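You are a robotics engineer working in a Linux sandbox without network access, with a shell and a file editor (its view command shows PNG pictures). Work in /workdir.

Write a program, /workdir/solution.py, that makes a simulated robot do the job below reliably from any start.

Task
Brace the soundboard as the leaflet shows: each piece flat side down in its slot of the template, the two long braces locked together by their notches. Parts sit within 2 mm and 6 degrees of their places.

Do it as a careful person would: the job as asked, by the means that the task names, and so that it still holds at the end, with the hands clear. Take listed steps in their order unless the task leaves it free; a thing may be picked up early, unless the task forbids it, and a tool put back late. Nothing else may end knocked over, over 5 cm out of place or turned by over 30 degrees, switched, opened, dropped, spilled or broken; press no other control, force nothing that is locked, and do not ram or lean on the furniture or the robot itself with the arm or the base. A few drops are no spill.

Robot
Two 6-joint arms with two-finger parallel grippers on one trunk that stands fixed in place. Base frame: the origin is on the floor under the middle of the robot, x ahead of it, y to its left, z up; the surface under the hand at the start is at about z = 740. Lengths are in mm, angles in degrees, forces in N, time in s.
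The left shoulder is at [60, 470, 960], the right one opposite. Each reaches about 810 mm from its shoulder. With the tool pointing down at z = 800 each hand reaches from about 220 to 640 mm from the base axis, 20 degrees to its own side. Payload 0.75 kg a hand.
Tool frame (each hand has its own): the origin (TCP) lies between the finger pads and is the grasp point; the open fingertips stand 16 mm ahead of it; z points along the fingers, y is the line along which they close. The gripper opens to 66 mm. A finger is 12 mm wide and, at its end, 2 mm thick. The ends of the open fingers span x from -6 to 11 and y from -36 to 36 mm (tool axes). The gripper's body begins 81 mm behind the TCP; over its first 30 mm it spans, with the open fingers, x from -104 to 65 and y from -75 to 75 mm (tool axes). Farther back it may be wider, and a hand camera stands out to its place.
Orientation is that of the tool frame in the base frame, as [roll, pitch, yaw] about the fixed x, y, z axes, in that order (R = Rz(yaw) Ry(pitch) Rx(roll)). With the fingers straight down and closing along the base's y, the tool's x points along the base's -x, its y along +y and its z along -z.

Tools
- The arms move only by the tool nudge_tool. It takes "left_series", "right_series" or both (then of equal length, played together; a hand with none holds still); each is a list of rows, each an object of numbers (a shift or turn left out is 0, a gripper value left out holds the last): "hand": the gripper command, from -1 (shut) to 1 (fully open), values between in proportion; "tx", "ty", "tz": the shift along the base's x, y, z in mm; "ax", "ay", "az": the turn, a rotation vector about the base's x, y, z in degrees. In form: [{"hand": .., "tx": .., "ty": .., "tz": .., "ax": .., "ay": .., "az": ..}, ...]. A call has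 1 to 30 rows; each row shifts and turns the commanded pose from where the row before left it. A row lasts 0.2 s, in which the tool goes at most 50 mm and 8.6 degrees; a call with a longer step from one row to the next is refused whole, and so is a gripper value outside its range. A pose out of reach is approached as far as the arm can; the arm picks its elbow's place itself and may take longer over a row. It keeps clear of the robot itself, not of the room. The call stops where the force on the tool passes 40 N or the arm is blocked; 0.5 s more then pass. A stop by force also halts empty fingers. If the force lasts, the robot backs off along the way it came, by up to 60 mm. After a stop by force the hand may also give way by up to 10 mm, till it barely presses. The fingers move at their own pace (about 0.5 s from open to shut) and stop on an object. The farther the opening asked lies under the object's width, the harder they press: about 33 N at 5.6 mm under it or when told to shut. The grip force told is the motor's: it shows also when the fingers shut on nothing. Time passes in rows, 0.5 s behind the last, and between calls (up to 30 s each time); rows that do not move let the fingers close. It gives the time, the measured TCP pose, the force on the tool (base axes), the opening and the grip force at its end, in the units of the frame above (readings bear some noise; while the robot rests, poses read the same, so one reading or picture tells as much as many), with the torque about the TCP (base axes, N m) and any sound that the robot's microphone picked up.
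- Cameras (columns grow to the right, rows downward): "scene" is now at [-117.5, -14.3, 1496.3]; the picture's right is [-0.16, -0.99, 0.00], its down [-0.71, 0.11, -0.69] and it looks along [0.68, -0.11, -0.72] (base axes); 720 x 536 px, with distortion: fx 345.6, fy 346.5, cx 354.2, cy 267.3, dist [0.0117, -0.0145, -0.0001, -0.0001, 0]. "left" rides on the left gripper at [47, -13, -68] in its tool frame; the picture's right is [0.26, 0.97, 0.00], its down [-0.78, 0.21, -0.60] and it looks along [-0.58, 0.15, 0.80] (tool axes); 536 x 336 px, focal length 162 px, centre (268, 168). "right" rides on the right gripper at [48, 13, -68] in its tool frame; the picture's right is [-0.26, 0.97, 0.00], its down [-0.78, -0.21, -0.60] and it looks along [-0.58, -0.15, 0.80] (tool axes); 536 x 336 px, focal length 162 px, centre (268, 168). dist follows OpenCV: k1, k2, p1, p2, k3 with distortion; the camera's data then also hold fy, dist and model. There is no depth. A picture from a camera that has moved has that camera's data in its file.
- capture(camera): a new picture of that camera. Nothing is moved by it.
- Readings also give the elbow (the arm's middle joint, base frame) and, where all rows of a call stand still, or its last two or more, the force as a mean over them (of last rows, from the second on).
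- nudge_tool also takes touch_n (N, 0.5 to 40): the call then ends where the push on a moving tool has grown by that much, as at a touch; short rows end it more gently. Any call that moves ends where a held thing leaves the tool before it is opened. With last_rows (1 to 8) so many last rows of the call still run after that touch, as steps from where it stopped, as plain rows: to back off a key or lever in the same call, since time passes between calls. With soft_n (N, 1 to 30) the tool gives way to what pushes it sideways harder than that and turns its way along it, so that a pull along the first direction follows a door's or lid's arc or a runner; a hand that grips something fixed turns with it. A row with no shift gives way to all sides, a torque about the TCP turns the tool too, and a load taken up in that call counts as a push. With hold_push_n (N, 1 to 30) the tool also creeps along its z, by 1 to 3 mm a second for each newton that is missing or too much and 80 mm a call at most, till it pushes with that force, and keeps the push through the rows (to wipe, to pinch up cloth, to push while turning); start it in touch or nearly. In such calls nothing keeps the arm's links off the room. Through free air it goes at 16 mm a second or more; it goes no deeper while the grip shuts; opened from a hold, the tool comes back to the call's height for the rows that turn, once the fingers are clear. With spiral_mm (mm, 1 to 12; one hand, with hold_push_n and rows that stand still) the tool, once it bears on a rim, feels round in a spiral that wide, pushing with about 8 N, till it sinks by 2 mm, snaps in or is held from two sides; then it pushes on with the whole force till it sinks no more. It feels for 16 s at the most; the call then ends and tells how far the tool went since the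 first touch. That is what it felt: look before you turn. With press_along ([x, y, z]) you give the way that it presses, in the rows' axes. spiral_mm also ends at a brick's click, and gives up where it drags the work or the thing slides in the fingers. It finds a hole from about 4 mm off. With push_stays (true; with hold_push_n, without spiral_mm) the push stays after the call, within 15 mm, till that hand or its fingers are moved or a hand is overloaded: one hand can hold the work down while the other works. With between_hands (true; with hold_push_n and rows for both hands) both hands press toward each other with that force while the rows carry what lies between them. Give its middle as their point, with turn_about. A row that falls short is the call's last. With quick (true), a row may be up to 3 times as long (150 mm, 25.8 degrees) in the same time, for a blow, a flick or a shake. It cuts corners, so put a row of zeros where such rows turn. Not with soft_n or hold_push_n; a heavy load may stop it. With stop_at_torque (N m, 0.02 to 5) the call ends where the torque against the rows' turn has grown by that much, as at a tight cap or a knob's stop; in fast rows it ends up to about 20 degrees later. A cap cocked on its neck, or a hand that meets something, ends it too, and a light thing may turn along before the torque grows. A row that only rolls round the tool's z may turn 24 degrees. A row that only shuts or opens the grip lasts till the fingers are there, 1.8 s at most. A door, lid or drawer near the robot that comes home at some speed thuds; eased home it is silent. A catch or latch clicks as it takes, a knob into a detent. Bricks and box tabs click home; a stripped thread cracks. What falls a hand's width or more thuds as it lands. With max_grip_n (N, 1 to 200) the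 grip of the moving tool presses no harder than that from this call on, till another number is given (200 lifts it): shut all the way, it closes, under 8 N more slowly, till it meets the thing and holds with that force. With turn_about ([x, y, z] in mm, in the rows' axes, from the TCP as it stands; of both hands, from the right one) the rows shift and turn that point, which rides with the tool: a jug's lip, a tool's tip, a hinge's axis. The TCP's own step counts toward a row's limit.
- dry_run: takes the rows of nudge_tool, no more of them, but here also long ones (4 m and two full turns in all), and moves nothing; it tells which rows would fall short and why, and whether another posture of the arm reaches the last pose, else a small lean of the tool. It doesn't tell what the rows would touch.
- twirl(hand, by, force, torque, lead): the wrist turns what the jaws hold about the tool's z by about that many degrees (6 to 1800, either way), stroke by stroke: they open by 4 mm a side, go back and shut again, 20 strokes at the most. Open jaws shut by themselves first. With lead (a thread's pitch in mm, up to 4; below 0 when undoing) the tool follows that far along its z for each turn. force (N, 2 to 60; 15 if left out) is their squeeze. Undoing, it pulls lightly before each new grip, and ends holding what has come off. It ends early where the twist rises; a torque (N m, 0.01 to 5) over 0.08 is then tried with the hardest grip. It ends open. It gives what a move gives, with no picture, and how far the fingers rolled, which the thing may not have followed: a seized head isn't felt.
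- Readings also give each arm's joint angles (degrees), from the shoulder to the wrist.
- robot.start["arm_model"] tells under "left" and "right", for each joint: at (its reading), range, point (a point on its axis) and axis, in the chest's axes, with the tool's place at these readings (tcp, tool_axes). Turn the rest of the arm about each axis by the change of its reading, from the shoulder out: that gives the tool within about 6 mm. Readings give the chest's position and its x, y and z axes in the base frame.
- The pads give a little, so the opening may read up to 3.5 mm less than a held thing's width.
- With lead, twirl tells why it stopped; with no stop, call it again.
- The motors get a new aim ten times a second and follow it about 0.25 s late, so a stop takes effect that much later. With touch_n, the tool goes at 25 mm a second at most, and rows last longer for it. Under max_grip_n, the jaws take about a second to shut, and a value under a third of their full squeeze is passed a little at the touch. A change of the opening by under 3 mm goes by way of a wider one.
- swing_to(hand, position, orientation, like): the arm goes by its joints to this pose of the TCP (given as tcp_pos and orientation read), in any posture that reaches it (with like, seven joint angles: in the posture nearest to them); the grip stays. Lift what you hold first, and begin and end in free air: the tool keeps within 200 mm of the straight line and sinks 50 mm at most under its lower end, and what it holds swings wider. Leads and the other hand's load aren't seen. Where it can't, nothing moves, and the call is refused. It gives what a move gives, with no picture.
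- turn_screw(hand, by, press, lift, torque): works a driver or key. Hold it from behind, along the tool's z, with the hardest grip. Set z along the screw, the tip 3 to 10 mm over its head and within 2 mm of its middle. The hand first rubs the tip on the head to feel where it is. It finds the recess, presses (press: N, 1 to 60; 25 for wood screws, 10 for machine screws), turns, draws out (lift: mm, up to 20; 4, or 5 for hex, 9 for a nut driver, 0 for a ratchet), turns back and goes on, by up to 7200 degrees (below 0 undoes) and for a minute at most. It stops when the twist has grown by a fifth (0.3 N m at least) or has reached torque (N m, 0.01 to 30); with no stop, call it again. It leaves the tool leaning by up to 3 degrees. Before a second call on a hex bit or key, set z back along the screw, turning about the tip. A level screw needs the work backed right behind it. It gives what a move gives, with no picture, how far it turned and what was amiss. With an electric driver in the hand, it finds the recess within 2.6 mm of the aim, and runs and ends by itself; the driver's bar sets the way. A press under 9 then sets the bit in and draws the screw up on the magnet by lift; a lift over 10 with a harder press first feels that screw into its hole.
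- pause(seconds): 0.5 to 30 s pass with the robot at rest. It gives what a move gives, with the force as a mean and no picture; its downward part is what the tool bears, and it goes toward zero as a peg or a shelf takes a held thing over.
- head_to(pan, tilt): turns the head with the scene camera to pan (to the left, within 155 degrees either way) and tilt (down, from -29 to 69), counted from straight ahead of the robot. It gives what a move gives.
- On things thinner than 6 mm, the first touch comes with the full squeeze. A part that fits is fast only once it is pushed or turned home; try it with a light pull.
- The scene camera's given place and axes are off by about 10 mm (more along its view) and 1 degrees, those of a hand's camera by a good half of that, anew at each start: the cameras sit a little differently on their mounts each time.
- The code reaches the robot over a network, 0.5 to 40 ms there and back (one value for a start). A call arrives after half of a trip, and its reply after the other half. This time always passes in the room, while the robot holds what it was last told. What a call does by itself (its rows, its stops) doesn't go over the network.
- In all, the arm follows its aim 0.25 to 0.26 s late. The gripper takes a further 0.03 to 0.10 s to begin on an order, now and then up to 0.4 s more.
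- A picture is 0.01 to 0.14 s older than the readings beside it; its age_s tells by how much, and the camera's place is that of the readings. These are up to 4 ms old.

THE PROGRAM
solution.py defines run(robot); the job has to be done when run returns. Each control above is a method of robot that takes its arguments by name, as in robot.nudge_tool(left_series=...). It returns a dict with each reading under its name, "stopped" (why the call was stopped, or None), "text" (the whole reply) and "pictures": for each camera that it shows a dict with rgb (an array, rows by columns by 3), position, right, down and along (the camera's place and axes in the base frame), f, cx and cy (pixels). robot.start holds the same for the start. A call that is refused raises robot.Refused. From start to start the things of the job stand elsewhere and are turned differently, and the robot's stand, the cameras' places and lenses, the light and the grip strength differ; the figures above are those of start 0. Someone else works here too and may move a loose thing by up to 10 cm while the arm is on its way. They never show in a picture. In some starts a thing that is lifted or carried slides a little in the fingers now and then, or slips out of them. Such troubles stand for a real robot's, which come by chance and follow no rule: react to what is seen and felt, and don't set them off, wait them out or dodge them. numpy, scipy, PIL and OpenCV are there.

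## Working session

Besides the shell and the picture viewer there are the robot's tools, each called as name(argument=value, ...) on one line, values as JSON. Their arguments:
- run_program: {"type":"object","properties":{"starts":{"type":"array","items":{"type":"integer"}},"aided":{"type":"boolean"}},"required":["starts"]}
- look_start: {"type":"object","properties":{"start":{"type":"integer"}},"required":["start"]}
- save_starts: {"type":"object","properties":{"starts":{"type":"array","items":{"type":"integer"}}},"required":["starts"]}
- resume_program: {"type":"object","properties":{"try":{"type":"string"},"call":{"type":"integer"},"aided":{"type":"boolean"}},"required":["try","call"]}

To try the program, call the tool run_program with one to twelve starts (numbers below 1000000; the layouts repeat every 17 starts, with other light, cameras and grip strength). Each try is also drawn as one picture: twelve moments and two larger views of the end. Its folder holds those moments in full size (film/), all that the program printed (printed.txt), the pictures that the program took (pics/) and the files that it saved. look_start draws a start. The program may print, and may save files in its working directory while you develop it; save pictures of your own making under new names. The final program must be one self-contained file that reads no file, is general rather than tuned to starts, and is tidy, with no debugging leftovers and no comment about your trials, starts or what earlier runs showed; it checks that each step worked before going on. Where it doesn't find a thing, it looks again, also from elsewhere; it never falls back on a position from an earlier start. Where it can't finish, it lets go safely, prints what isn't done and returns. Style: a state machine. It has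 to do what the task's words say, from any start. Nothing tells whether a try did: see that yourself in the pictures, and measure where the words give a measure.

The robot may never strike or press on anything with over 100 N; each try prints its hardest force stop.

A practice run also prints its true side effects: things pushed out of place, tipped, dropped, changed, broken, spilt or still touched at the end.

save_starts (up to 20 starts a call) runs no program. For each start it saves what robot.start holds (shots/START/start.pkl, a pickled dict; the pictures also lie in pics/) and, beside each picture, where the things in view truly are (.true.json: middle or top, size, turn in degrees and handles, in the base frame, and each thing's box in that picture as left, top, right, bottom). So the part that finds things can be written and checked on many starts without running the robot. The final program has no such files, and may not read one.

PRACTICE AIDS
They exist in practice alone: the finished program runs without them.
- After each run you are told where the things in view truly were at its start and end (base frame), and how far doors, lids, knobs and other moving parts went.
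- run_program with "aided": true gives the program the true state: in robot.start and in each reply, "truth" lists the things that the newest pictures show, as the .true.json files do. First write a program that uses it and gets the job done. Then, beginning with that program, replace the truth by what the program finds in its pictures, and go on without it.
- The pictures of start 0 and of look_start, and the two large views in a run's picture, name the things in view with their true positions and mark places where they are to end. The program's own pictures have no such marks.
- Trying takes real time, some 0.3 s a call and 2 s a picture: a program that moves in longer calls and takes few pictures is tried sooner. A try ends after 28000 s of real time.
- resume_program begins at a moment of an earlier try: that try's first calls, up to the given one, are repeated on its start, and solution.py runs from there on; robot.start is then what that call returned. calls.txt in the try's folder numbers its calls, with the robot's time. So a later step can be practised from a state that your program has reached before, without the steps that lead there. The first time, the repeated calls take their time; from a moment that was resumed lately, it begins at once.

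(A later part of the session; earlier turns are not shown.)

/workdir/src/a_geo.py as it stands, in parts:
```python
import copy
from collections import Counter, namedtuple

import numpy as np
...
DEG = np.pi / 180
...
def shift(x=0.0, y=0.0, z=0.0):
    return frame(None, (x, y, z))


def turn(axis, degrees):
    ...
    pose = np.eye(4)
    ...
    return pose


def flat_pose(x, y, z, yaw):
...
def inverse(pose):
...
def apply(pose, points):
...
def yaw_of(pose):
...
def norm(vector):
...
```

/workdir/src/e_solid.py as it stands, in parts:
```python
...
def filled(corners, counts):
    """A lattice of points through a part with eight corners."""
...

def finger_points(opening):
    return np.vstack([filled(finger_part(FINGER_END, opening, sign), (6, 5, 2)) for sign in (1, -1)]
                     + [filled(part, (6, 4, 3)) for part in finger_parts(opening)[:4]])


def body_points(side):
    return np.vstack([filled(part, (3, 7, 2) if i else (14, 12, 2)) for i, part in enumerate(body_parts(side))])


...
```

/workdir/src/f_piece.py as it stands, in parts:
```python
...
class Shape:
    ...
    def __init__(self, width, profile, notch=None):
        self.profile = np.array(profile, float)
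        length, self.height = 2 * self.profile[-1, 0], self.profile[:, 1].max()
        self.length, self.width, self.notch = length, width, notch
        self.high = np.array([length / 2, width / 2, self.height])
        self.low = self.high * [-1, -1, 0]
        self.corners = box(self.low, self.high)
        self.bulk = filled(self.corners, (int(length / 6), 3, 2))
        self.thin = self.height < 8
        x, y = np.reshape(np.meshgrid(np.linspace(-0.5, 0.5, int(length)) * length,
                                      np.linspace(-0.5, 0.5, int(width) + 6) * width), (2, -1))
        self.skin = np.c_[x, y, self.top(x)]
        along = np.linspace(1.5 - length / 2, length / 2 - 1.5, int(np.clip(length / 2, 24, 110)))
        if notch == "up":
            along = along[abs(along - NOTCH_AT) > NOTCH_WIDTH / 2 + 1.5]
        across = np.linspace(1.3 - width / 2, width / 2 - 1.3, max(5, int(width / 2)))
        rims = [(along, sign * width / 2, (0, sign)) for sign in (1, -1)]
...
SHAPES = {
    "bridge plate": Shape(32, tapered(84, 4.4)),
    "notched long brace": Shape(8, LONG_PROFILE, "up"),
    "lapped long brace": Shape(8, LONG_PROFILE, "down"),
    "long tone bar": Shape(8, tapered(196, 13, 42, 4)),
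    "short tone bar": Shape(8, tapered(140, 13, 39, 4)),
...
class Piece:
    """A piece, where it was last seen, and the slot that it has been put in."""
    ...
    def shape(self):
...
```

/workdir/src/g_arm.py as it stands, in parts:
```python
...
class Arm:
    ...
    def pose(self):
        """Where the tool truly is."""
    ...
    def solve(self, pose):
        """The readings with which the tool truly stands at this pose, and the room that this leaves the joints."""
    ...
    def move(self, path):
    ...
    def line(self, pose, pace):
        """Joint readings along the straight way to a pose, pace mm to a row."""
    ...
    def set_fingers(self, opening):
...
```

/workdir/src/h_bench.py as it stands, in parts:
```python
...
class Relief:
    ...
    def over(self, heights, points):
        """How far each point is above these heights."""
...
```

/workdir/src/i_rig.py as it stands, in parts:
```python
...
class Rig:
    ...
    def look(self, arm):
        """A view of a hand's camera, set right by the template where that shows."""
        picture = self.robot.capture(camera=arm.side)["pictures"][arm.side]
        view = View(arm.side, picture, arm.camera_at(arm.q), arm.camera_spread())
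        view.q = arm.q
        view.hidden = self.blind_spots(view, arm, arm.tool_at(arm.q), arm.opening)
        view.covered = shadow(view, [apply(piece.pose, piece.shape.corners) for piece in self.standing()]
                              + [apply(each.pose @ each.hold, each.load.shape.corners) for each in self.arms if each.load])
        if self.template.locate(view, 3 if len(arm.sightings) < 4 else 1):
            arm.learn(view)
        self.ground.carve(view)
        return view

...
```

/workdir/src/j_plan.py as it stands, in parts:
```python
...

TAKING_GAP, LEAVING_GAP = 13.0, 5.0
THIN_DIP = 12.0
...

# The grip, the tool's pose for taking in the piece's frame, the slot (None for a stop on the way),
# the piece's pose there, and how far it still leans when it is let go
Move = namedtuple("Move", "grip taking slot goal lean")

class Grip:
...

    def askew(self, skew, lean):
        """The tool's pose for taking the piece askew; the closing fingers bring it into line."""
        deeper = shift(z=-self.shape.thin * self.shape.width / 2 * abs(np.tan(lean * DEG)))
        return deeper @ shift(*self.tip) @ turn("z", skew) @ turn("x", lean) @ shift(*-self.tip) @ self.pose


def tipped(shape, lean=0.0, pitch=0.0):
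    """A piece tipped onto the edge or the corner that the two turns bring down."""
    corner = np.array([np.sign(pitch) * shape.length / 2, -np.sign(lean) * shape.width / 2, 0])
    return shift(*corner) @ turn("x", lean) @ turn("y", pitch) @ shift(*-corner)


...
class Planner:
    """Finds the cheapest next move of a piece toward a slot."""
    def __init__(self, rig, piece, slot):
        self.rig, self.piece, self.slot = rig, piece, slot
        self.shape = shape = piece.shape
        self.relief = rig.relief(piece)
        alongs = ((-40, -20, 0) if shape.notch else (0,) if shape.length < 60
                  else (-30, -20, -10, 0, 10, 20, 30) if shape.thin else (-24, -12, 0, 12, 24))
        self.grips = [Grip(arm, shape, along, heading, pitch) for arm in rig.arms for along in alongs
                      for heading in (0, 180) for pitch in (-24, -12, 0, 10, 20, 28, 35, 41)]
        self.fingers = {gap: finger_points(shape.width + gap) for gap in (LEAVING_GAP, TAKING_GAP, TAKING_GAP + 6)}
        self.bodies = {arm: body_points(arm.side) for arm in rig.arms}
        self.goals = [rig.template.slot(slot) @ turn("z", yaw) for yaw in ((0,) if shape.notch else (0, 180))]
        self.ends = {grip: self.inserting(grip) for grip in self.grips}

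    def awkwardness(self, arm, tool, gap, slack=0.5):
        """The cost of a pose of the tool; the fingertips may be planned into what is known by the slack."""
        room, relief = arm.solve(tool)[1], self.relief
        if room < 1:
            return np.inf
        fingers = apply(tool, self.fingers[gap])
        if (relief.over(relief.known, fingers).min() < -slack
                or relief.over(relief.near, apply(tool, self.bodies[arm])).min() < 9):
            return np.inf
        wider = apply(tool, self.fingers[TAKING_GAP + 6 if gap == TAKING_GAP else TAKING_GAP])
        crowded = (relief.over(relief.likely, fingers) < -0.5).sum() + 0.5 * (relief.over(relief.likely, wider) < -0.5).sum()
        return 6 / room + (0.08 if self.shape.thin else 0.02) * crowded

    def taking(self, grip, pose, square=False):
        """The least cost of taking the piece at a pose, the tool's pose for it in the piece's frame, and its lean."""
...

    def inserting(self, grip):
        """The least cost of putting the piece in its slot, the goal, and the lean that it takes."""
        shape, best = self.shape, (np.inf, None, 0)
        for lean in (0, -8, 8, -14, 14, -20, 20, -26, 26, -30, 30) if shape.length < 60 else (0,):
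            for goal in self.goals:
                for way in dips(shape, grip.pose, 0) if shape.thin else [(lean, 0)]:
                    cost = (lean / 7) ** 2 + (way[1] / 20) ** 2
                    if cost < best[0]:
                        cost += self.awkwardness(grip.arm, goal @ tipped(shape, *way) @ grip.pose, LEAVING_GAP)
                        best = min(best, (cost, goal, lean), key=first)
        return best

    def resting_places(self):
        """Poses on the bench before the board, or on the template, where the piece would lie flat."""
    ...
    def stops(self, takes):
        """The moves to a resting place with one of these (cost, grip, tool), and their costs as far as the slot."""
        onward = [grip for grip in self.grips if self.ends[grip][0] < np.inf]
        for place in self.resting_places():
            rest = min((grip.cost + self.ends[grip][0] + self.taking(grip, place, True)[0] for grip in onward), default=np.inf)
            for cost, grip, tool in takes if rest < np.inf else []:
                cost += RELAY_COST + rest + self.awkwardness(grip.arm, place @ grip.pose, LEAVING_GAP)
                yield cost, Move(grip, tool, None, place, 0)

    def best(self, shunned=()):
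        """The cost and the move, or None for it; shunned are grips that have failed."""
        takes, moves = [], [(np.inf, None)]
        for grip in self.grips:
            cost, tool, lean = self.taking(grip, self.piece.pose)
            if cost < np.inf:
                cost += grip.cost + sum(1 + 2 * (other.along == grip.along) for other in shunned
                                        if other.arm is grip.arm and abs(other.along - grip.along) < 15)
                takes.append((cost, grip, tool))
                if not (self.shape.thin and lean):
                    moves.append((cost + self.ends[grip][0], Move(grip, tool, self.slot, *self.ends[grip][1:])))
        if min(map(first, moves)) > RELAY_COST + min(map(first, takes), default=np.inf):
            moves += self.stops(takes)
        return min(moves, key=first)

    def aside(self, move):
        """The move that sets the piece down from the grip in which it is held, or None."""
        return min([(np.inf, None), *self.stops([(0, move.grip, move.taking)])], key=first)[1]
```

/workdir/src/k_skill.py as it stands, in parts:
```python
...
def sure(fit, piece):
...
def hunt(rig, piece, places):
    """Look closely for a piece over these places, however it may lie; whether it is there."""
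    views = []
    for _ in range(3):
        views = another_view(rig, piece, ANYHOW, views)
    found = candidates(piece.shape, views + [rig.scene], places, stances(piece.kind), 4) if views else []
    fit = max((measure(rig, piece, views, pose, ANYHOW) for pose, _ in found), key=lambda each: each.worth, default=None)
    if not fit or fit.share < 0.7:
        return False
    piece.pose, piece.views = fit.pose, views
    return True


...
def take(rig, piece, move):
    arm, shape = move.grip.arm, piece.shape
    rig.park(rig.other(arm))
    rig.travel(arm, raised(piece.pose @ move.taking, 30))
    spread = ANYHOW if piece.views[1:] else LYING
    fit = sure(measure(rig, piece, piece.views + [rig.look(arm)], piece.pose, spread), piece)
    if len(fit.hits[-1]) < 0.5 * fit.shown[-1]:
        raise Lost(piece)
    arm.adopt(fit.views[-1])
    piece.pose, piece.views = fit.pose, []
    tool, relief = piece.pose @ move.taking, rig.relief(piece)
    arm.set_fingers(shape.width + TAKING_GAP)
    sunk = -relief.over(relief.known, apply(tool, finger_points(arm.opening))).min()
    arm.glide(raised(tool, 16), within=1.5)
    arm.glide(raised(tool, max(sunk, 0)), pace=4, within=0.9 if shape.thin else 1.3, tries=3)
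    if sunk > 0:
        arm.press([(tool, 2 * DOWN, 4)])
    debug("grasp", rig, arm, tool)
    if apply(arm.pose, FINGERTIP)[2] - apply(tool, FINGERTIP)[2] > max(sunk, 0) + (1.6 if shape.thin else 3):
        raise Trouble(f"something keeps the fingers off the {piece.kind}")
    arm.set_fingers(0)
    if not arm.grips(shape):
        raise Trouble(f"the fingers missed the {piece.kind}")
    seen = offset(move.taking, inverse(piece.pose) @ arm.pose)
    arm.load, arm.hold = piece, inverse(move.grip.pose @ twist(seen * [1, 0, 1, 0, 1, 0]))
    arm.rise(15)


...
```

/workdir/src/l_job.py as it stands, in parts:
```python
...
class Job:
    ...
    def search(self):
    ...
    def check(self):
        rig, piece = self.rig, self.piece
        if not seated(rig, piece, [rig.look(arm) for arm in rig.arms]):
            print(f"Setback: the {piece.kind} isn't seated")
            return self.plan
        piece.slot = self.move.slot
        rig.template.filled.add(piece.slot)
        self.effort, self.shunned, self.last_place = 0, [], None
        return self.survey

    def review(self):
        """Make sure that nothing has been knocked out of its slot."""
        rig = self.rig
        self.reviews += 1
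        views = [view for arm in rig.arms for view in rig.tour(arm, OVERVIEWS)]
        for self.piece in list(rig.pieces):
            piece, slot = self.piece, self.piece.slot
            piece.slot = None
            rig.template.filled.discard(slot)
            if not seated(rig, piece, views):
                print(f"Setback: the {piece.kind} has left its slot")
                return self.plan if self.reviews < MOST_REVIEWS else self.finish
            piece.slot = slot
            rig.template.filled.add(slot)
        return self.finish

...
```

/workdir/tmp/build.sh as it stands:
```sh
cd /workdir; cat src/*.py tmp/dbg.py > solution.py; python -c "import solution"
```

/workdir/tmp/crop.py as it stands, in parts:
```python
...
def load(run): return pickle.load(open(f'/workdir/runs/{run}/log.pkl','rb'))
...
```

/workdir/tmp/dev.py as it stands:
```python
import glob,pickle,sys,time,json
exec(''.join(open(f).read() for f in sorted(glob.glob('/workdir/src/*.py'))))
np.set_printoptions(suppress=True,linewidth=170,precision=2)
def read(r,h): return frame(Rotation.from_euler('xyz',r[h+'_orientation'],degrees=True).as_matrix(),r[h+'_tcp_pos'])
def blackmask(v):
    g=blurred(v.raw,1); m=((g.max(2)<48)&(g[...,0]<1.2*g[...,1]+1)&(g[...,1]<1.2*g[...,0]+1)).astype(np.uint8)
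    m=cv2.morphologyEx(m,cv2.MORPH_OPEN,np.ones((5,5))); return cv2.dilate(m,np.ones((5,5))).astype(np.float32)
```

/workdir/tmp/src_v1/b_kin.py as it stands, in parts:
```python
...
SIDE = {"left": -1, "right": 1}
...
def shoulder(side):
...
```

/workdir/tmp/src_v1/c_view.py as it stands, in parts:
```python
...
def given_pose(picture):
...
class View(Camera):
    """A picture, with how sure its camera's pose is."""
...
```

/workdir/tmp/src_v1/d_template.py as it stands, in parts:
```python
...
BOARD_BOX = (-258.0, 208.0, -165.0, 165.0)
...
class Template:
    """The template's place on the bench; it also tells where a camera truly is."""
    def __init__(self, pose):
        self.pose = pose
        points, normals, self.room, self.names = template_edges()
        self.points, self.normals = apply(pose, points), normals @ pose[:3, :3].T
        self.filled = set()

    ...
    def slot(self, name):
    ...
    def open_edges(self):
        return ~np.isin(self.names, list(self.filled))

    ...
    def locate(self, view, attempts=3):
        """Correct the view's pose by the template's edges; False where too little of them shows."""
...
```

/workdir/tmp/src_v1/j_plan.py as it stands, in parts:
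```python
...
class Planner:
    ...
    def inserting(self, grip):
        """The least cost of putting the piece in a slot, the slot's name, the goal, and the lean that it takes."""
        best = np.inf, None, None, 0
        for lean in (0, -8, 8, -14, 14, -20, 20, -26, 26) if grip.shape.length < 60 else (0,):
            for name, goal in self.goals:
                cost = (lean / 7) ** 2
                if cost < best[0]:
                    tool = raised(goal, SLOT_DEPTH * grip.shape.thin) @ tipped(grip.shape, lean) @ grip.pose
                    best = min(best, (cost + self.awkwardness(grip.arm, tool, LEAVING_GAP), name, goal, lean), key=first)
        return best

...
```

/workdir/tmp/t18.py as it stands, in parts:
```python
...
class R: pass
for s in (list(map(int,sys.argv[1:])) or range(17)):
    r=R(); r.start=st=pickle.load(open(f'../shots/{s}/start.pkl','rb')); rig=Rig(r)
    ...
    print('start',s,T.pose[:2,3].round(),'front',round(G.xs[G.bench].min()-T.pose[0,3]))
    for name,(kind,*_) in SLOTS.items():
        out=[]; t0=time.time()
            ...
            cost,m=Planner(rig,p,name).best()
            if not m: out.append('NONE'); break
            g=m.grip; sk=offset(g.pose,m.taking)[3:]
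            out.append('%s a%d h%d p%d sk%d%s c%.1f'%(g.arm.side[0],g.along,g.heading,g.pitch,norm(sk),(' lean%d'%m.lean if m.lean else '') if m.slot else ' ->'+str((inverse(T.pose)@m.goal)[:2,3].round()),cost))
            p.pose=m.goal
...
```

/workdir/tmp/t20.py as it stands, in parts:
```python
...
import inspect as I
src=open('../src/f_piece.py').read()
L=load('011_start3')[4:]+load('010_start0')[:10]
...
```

```bash
cd /workdir; python - <<'E'
def sub(p,*pairs):
    p='/workdir/src/'+p; s=open(p).read()
    for a,b in pairs:
        assert a in s,(p,a); s=s.replace(a,b)
    open(p,'w').write(s)
sub('f_piece.py',('self.thin = self.height < 8','self.thin = bool(self.height < 8)'))
sub('k_skill.py',('''    piece.pose, piece.views = fit.pose, views
    return not sure(fit, piece)''','''    piece.pose, piece.views = sure(fit, piece).pose, views
    return False'''))
sub('l_job.py',('''        rig.template.filled.add(piece.slot)
''',''),('''            rig.template.filled.discard(slot)
''',''),('''            rig.template.filled.add(slot)
''',''))
sub('i_rig.py',('''        if self.template.locate(view, 3''','''        self.template.filled = [piece.slot for piece in self.pieces if piece.slot]
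        if self.template.locate(view, 3'''))
sub('d_template.py',('self.filled = set()','self.filled = []'),('list(self.filled)','self.filled'))
E
cat > tmp/sub.py <<'E'
def sub(p,*pairs):
    p='/workdir/'+(p if '/' in p else 'src/'+p); s=open(p).read()
    for a,b in pairs:
        assert a in s,(p,a); s=s.replace(a,b)
    open(p,'w').write(s)
E
bash tmp/build.sh; cd tmp; (python t18.py 0 1 2 3 4 5 6 7 8 > a.txt 2>&1 &  python t18.py 9 10 11 12 13 14 15 16 > b.txt 2>&1; wait); cat a.txt b.txt | sed 's/  */ /g; s/ sk0//g' | cut -c1-120
```

```text
start 0 [ 505. -125.] front -212
 bridge plate r a-30 h0 p20 c4.0 0.5s
 lapped long brace l a0 h180 p0 ->[-160. -190.] c4.3 | r a0 h180 p10 c0.4 0.5s
 far lower finger brace r a0 h0 p-24 sk31 lean-8 c7.7 0.4s
start 1 [ 450. -166.] front -206
 bridge plate r a10 h0 p0 c1.1 0.5s
 lapped long brace l a0 h0 p10 ->[-120. -190.] c3.7 | r a0 h180 p0 c0.4 0.6s
start 2 [ 485. -112.] front -208
 bridge plate r a10 h0 p10 c5.2 0.5s
 lapped long brace l a0 h0 p0 ->[-160. -190.] c3.7 | r a0 h180 p10 c0.3 0.7s
 far lower finger brace r a0 h0 p10 lean8 c1.8 0.2s
 far upper finger brace NONE 0.2s
 near upper finger brace NONE 0.2s
start 3 [ 503. -101.] front -208
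 bridge plate r a-10 h180 p20 c8.9 0.4s
 lapped long brace l a0 h180 p0 ->[-160. -190.] c4.3 | r a0 h180 p10 c0.4 0.4s
 far lower finger brace r a0 h0 p20 sk18 lean8 c6.2 0.2s
start 4 [ 502. -137.] front -208
 bridge plate r a-30 h0 p20 c8.4 0.3s
 lapped long brace l a0 h0 p0 ->[-160. -190.] c3.7 | r a0 h180 p10 c0.3 0.5s
 far lower finger brace r a0 h0 p20 sk38 lean8 c11.0 0.3s
start 5 [ 511. -131.] front -208
 bridge plate r a-10 h180 p0 c1.1 0.4s
 lapped long brace l a0 h0 p0 ->[-160. -190.] c3.7 | r a0 h180 p10 c0.3 0.6s
 short tone bar NONE 0.1s
 far lower finger brace r a0 h180 p20 sk10 lean-8 c3.5 0.2s
start 6 [554. -21.] front -210
 bridge plate r a-20 h0 p28 ->[-120. -90.] c7.5 | l a10 h0 p10 c1.0 1.7s
 lapped long brace l a0 h0 p0 ->[-120. -190.] c4.9 | r a0 h180 p35 c1.5 0.3s
 far lower finger brace NONE 0.2s
 far upper finger brace r a0 h0 p20 lean-8 c3.2 0.2s
start 7 [ 456. -124.] front -210
 bridge plate r a10 h180 p20 c2.4 0.5s
 lapped long brace l a0 h0 p0 ->[-160. -190.] c3.8 | r a0 h180 p10 c0.3 0.7s
start 8 [537. -23.] front -206
 bridge plate r a30 h180 p28 ->[-80. -90.] c12.3 | l a10 h0 p10 c0.9 1.9s
 notched long brace l a0 h180 p10 ->[-200. -190.] c4.7 | l a-20 h0 p20 c1.0 0.4s
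 lapped long brace l a0 h0 p10 ->[-120. -190.] c4.5 | r a0 h180 p28 c1.1 0.4s
 far lower finger brace r a0 h0 p28 ->[ 120. -190.] c8.7 | l a0 h0 p41 c2.4 0.4s
start 9 [503. -72.] front -206
 bridge plate r a0 h180 p10 c1.9 0.4s
 lapped long brace l a0 h0 p0 ->[-120. -190.] c4.0 | r a0 h180 p20 c0.6 0.5s
 far lower finger brace r a0 h0 p0 lean-14 c6.7 0.5s
start 10 [ 501. -119.] front -214
 bridge plate r a10 h0 p20 c2.5 0.5s
 lapped long brace l a0 h0 p10 ->[-120. -190.] c3.7 | r a0 h180 p10 c0.4 0.5s
 far lower finger brace r a0 h180 p35 lean-8 c4.7 0.3s
start 11 [ 533. -120.] front -214
 bridge plate r a-10 h180 p20 c5.2 0.4s
 lapped long brace l a0 h0 p10 ->[-120. -190.] c3.8 | r a0 h180 p10 c0.5 0.5s
 far lower finger brace r a0 h180 p-24 sk23 lean14 c12.0 0.5s
start 12 [556. -2.] front -208
 bridge plate r a30 h0 p-12 ->[ 0. -60.] c8.0 | l a-30 h0 p20 c1.5 2.1s
 notched long brace NONE 0.1s
 lapped long brace l a0 h0 p0 ->[ -80. -190.] c5.3 | r a0 h180 p35 c1.9 0.3s
 far lower finger brace r a0 h180 p35 sk31 ->[ 40. -190.] c11.9 | l a0 h0 p41 c2.6 0.4s
 far upper finger brace r a0 h180 p35 lean8 c4.6 0.2s
start 13 [ 507. -122.] front -208
 bridge plate r a-30 h0 p10 c1.7 0.5s
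 notched long brace l a0 h180 p10 ->[-120. -190.] c3.7 | r a0 h0 p10 c0.4 0.9s
 lapped long brace l a0 h0 p0 ->[-160. -190.] c3.7 | r a0 h180 p10 c0.4 0.6s
 far lower finger brace r a0 h0 p35 lean8 c4.5 0.2s
start 14 [563. -72.] front -208
 bridge plate r a10 h180 p20 c3.4 0.4s
 lapped long brace l a0 h0 p10 ->[-120. -190.] c4.4 | r a0 h180 p28 c1.0 0.4s
 far lower finger brace r a0 h0 p20 sk15 lean26 c20.6 0.4s
start 15 [548. -63.] front -212
 bridge plate r a0 h180 p28 c14.8 0.4s
 lapped long brace l a0 h0 p0 ->[-120. -190.] c4.3 | r a0 h180 p20 c1.0 0.5s
 far lower finger brace r a0 h180 p20 sk15 lean-26 c18.5 0.4s
Traceback (most recent call last):
 File "/workdir/tmp/t18.py", line 25, in <module>
 if len(out)>1 or 'NONE' in out or 'lean' in out[0] or 'plate' in name: print(' %-24s'%name,' | '.join(out),'%.1fs'%(tim
 ~~~^^^
IndexError: list index out of range
```

```bash
cd /workdir/tmp; python - <<'E'
from sub import sub
sub('tmp/t18.py',("if not m: out.append('NONE'); break","""if not m:
                pl=Planner(rig,p,name); out.append('NONE at %s yaw %.0f; takes %d ends %d rests %d reach %s'%(p.pose[:3,3].round(),yaw_of(p.pose),sum(pl.taking(g,p.pose)[0]<np.inf for g in pl.grips),sum(e[0]<np.inf for e in pl.ends.values()),len(list(pl.resting_places())),
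                   [round(max(g.arm.solve(p.pose@g.pose)[1] for g in pl.grips if g.arm is a),1) for a in rig.arms])+' bench y %s'%[G.ys[G.bench].min(),G.ys[G.bench].max()]); p.slot=name; p.pose=T.slot(name); break"""),
 ("if len(out)>1 or","if out and (len(out)>1 or"),("or 'plate' in name:","or 'plate' in name):"),("'NONE' in out or","'NONE' in out[0] or"))
E
python t18.py 2 5 6 12 16 2>&1 | sed 's/  */ /g; s/ sk0//g' | grep -E "start|NONE" | cut -c1-220
```

```text
start 2 [ 485. -112.] front -208
 far upper finger brace NONE at [ 771. -408. 740.] yaw -67; takes 0 ends 16 rests 14 reach [-inf, -inf] bench y [np.float64(-721.6026661496735), np.float64(490.3973338503265)] 0.3s
start 5 [ 511. -131.] front -208
 short tone bar NONE at [699. 346. 740.] yaw -76; takes 0 ends 64 rests 9 reach [np.float64(-13.1), -inf] bench y [np.float64(-740.5202788923534), np.float64(465.4797211076466)] 0.2s
start 6 [554. -21.] front -210
 far lower finger brace NONE at [ 689. -294. 740.] yaw 125; takes 14 ends 0 rests 14 reach [-inf, -inf] bench y [np.float64(-629.3840534226042), np.float64(582.6159465773958)] 0.3s
start 12 [556. -2.] front -208
 notched long brace NONE at [504. 269. 740.] yaw -1; takes 0 ends 11 rests 16 reach [np.float64(51.9), -inf] bench y [np.float64(-612.2122557661402), np.float64(599.7877442338598)] 0.1s
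start 16 [ 498. -132.] front -210
```

```bash
cd /workdir/tmp; cat > t24.py <<'E'
from dev import *
class R: pass
for s in range(17):
    st=pickle.load(open(f'../shots/{s}/start.pkl','rb'))
    pic=st['pictures']['scene']; v=View('scene',pic,given_pose(pic),None); T=Template.search(v)
    tr=json.load(open(f'../shots/{s}/pics/000_scene.true.json'))['things']
    P=[Piece(t['name'],flat_pose(*t['centre'][:2],740,t['yaw'])) for t in tr if t['name'] in SHAPES and t['name'] not in('bridge plate','flat neck brace')]
    out=[]
    for p in P:
        mid=apply(p.pose,[[x,y,0] for x in (-8,0,8) for y in (-p.shape.width/2,p.shape.width/2)])
        d=min(cKDTree(apply(o.pose,o.shape.skin*[1,1,0])).query(mid)[0].min() for o in P if o is not p)
        l=apply(inverse(T.pose),mid); db=np.maximum(np.maximum(BOARD_BOX[0]-l[:,0],l[:,0]-BOARD_BOX[1]),abs(l[:,1])-165).min()
        r=min(norm(p.pose[:2,3]-shoulder(a)[:2]) for a in SIDE)
        if min(d,db)<25 or r>640: out.append('%s d%.0f b%.0f r%.0f'%(p.kind[:7],d,db,r))
    print(s,'; '.join(out))
E
python t24.py
```

```text
0 thick c d127 b24 r399
1 finger  d127 b126 r691
2 notched d41 b21 r523; finger  d137 b114 r714
3 finger  d74 b35 r665
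4 thick c d101 b21 r401; finger  d56 b24 r641; finger  d52 b6 r561
5 lapped  d22 b97 r493; thick c d153 b18 r349; short t d103 b209 r651; finger  d93 b62 r646
6 finger  d80 b55 r653
7 notched d19 b63 r493; lapped  d18 b90 r451; finger  d71 b18 r495
8 notched d41 b23 r596; thick c d79 b14 r501; finger  d59 b15 r663; finger  d81 b77 r716
9 lapped  d20 b80 r470
10 
11 finger  d69 b123 r675
12 notched d44 b9 r487; finger  d50 b67 r687; finger  d118 b227 r683
13 lapped  d22 b77 r478; finger  d80 b41 r684
14 finger  d47 b23 r658
15 lapped  d23 b93 r480; long to d18 b120 r558
16 thick c d121 b22 r362; finger  d20 b138 r568
```

```bash
cd /workdir/tmp; python - <<'E'
from sub import sub
sub('a_geo.py',('from collections import Counter, namedtuple','from collections import Counter, namedtuple\nfrom functools import lru_cache'))
sub('e_solid.py',('def finger_points(opening):','@lru_cache(maxsize=200)\ndef finger_points(opening):'),('def body_points(side):','@lru_cache(maxsize=2)\ndef body_points(side):'))
s=open('/workdir/src/j_plan.py').read()
a=s.index('    def awkwardness('); b=s.index('    def inserting(')
s=s[:a]+'''    def awkwardness(self, arm, tool, opening, slack=0.5):
        """The cost of a pose of the tool; the fingertips may be planned into what is known by the slack."""
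        room, relief = arm.solve(tool)[1], self.relief
        if room < 1:
            return np.inf
        fingers, wider = (apply(tool, finger_points(opening + more)) for more in (0, 6))
        over_body = relief.over(relief.near, apply(tool, body_points(arm.side))).min()
        if relief.over(relief.known, fingers).min() < -slack or over_body < 5:
            return np.inf
        crowded = (relief.over(relief.likely, fingers) < -0.5).sum() + 0.5 * (relief.over(relief.likely, wider) < -0.5).sum()
        return 6 / room + 8 / over_body + (0.08 if self.shape.thin else 0.02) * crowded

    def taking(self, grip, pose, square=False):
        """The least cost of taking the piece at a pose, and the approach for it."""
        shape, roll = self.shape, np.arcsin(pose[2, 1]) / DEG
        skews = (0, -15, 15, -30, 30, -45, 45) if shape.length < 60 and not square else (0,)
        leans = (0,) if shape.thin or square else (0, -10, 10, -18, 18, -25, 25)
        if shape.thin and abs(roll) > 25:
            leans = (-0.45 * roll, -0.6 * roll)
        best = np.inf, None
        for cost, skew, lean, gap in sorted(((skew / 25) ** 2 + (lean / 10) ** 2 + extra, skew, lean, gap) for skew in skews
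                                            for lean in leans for gap, extra in ((TAKING_GAP, 0), (NARROW_GAP, 2))):
            if cost < best[0]:
                approach = grip.approach(skew, lean, gap)
                slack = shape.height - 2.2 + 0.15 * abs(lean) if shape.thin else 0.5
                cost += self.awkwardness(grip.arm, pose @ approach.tool, approach.opening, slack)
                best = min(best, (cost, approach), key=first)
        return best

'''+s[b:]
a=s.index('    def askew('); b=s.index('def tipped(')
s=s[:a]+'''    def approach(self, skew, lean, gap):
        """A piece may be taken askew: the closing fingers bring it into line."""
        width = self.shape.width
        deeper = shift(z=-self.shape.thin * width / 2 * abs(np.tan(lean * DEG)))
        tool = deeper @ shift(*self.tip) @ turn("z", skew) @ turn("x", lean) @ shift(*-self.tip) @ self.pose
        return Approach(tool, round((width + 17 * abs(np.sin(skew * DEG))) / np.cos(skew * DEG) + gap), lean)


'''+s[b:]
open('/workdir/src/j_plan.py','w').write(s)
sub('j_plan.py',('TAKING_GAP, LEAVING_GAP = 13.0, 5.0','TAKING_GAP, NARROW_GAP, LEAVING_GAP = 13.0, 8.0, 5.0'),
('''# The grip, the tool's pose for taking in the piece's frame, the slot (None for a stop on the way),
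# the piece's pose there, and how far it still leans when it is let go
Move = namedtuple("Move", "grip taking slot goal lean")''','''# The tool's pose in the piece's frame before the fingers close, their opening, and their lean against the piece
Approach = namedtuple("Approach", "tool opening lean")
# The slot is None for a stop on the way; the goal is the piece's pose there, and lean is left when it is let go
Move = namedtuple("Move", "grip approach slot goal lean")'''),
('(-24, -12, 0, 10, 20, 28, 35, 41)','(-24, -12, 0, 10, 20, 28, 35, 41, 46, 50)'),
('''        self.fingers = {gap: finger_points(shape.width + gap) for gap in (LEAVING_GAP, TAKING_GAP, TAKING_GAP + 6)}
        self.bodies = {arm: body_points(arm.side) for arm in rig.arms}
''','''        self.leaving = shape.width + LEAVING_GAP
'''),
('@ grip.pose, LEAVING_GAP)','@ grip.pose, self.leaving)'),
('(cost, grip, tool), and','(cost, grip, approach), and'),
('for cost, grip, tool in takes','for cost, grip, approach in takes'),('Move(grip, tool,','Move(grip, approach,'),
('cost, tool, lean = self.taking','cost, approach = self.taking'),('takes.append((cost, grip, tool))','takes.append((cost, grip, approach))'),
('(self.shape.thin and lean)','(self.shape.thin and approach.lean)'),('move.taking','move.approach'),
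('(0, -8, 8, -14, 14, -20, 20, -26, 26, -30, 30)','(0, -8, 8, -14, 14, -20, 20, -26, 26)'))
sub('k_skill.py',('move.taking','move.approach.tool'),('arm.set_fingers(shape.width + TAKING_GAP)','arm.set_fingers(move.approach.opening)'),
 ('finger_points(arm.opening))).min()\n    arm.glide','finger_points(move.approach.opening))).min()\n    arm.glide'))
sub('tmp/dbg.py',('move.taking','move.approach.tool'),('"askew"','"open", move.approach.opening, "askew"'))
sub('tmp/t18.py',('m.taking','m.approach.tool'),("or 'lean' in out[0] or 'plate' in name","or 'lean' in out[0] or 'sk0' not in out[0]"),("len(out)>1 or","(len(out)>1 and 'lapped' not in name) or"))
E
bash build.sh; (python t18.py 0 1 2 3 4 5 6 7 8 > a.txt 2>&1 &  python t18.py 9 10 11 12 13 14 15 16 > b.txt 2>&1; wait); cat a.txt b.txt | sed 's/  */ /g; s/ sk0//g; s/ finger brace//' | cut -c1-150
```

```text
start 0 [ 505. -125.] front -212
 far lower r a0 h0 p-24 sk31 lean-8 c6.5 0.5s
 near lower r a0 h0 p0 sk14 c1.1 0.4s
start 1 [ 450. -166.] front -206
 far lower r a0 h0 p10 sk14 c1.2 0.4s
 far upper r a0 h0 p28 sk18 c3.4 0.5s
start 2 [ 485. -112.] front -208
 far lower r a0 h0 p0 lean8 c2.1 0.4s
 far upper NONE at [ 771. -408. 740.] yaw -67; takes 0 ends 20 rests 14 reach [-inf, -inf] bench y [np.float64(-721.6026661496735), np.float64(490.397
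start 3 [ 503. -101.] front -208
 far lower r a0 h0 p20 sk18 lean8 c6.2 1.0s
 far upper r a0 h180 p10 sk14 c2.1 0.5s
start 4 [ 502. -137.] front -208
 far lower NONE at [ 692. -364. 740.] yaw -109; takes 0 ends 18 rests 14 reach [-inf, np.float64(0.9)] bench y [np.float64(-746.6674229447226), np.flo
 near upper r a0 h180 p10 sk14 c1.3 0.4s
start 5 [ 511. -131.] front -208
 short tone bar l a-12 h0 p20 sk10 c2.6 0.6s
 far lower r a0 h180 p20 sk10 lean-8 c3.9 0.7s
start 6 [554. -21.] front -210
 bridge plate r a-20 h0 p28 ->[-120. -90.] c8.2 | l a10 h0 p10 c1.3 3.0s
 far lower r a0 h180 p20 sk18 ->[ 120. -190.] c11.1 | l a0 h0 p46 c5.3 1.2s
 near lower r a0 h0 p20 sk15 c1.8 0.6s
 far upper r a0 h180 p20 sk15 lean8 c4.4 0.6s
start 7 [ 456. -124.] front -210
 far lower r a0 h180 p0 sk14 c2.6 0.6s
start 8 [537. -23.] front -206
 bridge plate r a20 h180 p20 ->[-80. -90.] c13.2 | l a10 h0 p10 c1.2 2.9s
 notched long brace l a0 h180 p10 ->[-200. -190.] c5.3 | l a-20 h0 p20 c1.3 0.8s
 far lower r a0 h0 p28 ->[ 120. -190.] c10.3 | l a0 h0 p41 c3.4 1.4s
 far upper r a0 h0 p41 sk15 c5.1 0.6s
start 9 [503. -72.] front -206
 far lower r a0 h0 p0 lean-14 c7.0 0.6s
start 10 [ 501. -119.] front -214
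 far lower r a0 h0 p-24 lean-8 c5.2 0.6s
 near lower r a0 h0 p0 sk14 c1.3 0.5s
 far upper r a0 h0 p10 sk14 c1.1 0.4s
start 11 [ 533. -120.] front -214
 far lower r a0 h180 p-24 sk23 lean14 c12.3 0.9s
 far upper r a0 h0 p41 sk15 c3.6 0.5s
 near upper r a0 h0 p10 sk14 c1.4 0.4s
start 12 [556. -2.] front -208
 bridge plate r a30 h0 p-12 ->[ 0. -60.] c8.5 | l a-30 h0 p20 c1.7 2.8s
 far lower r a0 h180 p35 sk31 ->[ 40. -190.] c12.7 | l a0 h0 p41 c3.7 1.4s
 near lower r a0 h0 p20 sk15 c2.6 0.6s
 far upper r a0 h180 p35 lean8 c5.2 0.7s
 near upper r a0 h0 p10 sk14 c1.5 0.7s
start 13 [ 507. -122.] front -208
 notched long brace l a0 h180 p0 ->[-160. -190.] c4.2 | r a0 h0 p10 c0.6 1.4s
 far lower r a0 h0 p35 lean8 c5.4 0.7s
 near lower r a0 h180 p10 sk9 c2.8 0.5s
start 14 [563. -72.] front -208
 far lower r a0 h0 p20 sk15 lean26 c20.8 0.8s
start 15 [548. -63.] front -212
 far lower r a0 h180 p20 sk15 lean-26 c18.7 0.9s
 far upper r a0 h0 p20 sk15 c2.9 0.5s
start 16 [ 498. -132.] front -210
 far lower r a0 h180 p0 lean-8 c2.9 0.6s
 near upper r a0 h0 p10 sk14 c1.2 0.5s
```

```bash
cd /workdir/tmp; python - <<'E'
from sub import sub
sub('j_plan.py',("slack = shape.height - 2.2 + 0.15 * abs(lean) if shape.thin else 0.5","slack = (shape.height - 2.2 if shape.thin else 0.5) + 0.15 * abs(lean)"))
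E
cat > t25.py <<'E'
exec(open('t18.py').read().split("    for name,(kind")[0].replace('(list(map(int,sys.argv[1:])) or range(17))','[2]'))
p=[p for p in rig.pieces if abs(p.pose[0,3]-771)<2][0]
pl=Planner(rig,p,'far upper finger brace'); rel=pl.relief
for g in pl.grips:
    if g.arm.side=='right' and g.pitch>30:
        for sk in(-45,45,30,-30):
          for lean in (0,-10,10):
            a=g.approach(sk,lean,13); t=p.pose@a.tool; room=g.arm.solve(t)[1]
            if room>-8: print(g.heading,g.pitch,sk,lean,a.opening,'room %.1f fingers %.1f body %.1f'%(room,rel.over(rel.known,apply(t,finger_points(a.opening))).min(),rel.over(rel.near,apply(t,body_points('right'))).min()))
E
python t25.py
```

```text
start 2 [ 485. -112.] front -208
0 35 45 10 40 room -0.1 fingers -442.5 body -425.3
0 41 45 0 40 room -3.5 fingers -448.9 body -437.1
0 41 45 10 40 room 7.1 fingers -443.3 body -434.4
0 41 30 10 31 room -6.6 fingers -437.9 body -441.4
0 46 45 0 40 room 2.2 fingers -449.6 body -444.9
0 46 45 10 40 room 10.0 fingers -445.2 body -442.1
0 46 30 10 31 room -3.4 fingers -442.4 body -449.4
0 50 45 0 40 room 4.6 fingers -450.2 body -451.2
0 50 45 -10 40 room -5.7 fingers -454.6 body -454.2
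0 50 45 10 40 room 10.2 fingers -445.7 body -448.3
0 50 30 10 31 room -2.5 fingers -443.3 body -455.9
```

```bash
cd /workdir && wc -l src/*.py && cat tmp/build.sh
```

```text
  107 src/a_geo.py
   46 src/b_kin.py
  141 src/c_view.py
  208 src/d_template.py
   94 src/e_solid.py
  224 src/f_piece.py
  257 src/g_arm.py
  134 src/h_bench.py
  169 src/i_rig.py
  149 src/j_plan.py
  282 src/k_skill.py
  186 src/l_job.py
 1997 total
cd /workdir; cat src/*.py tmp/dbg.py > solution.py; python -c "import solution"
```

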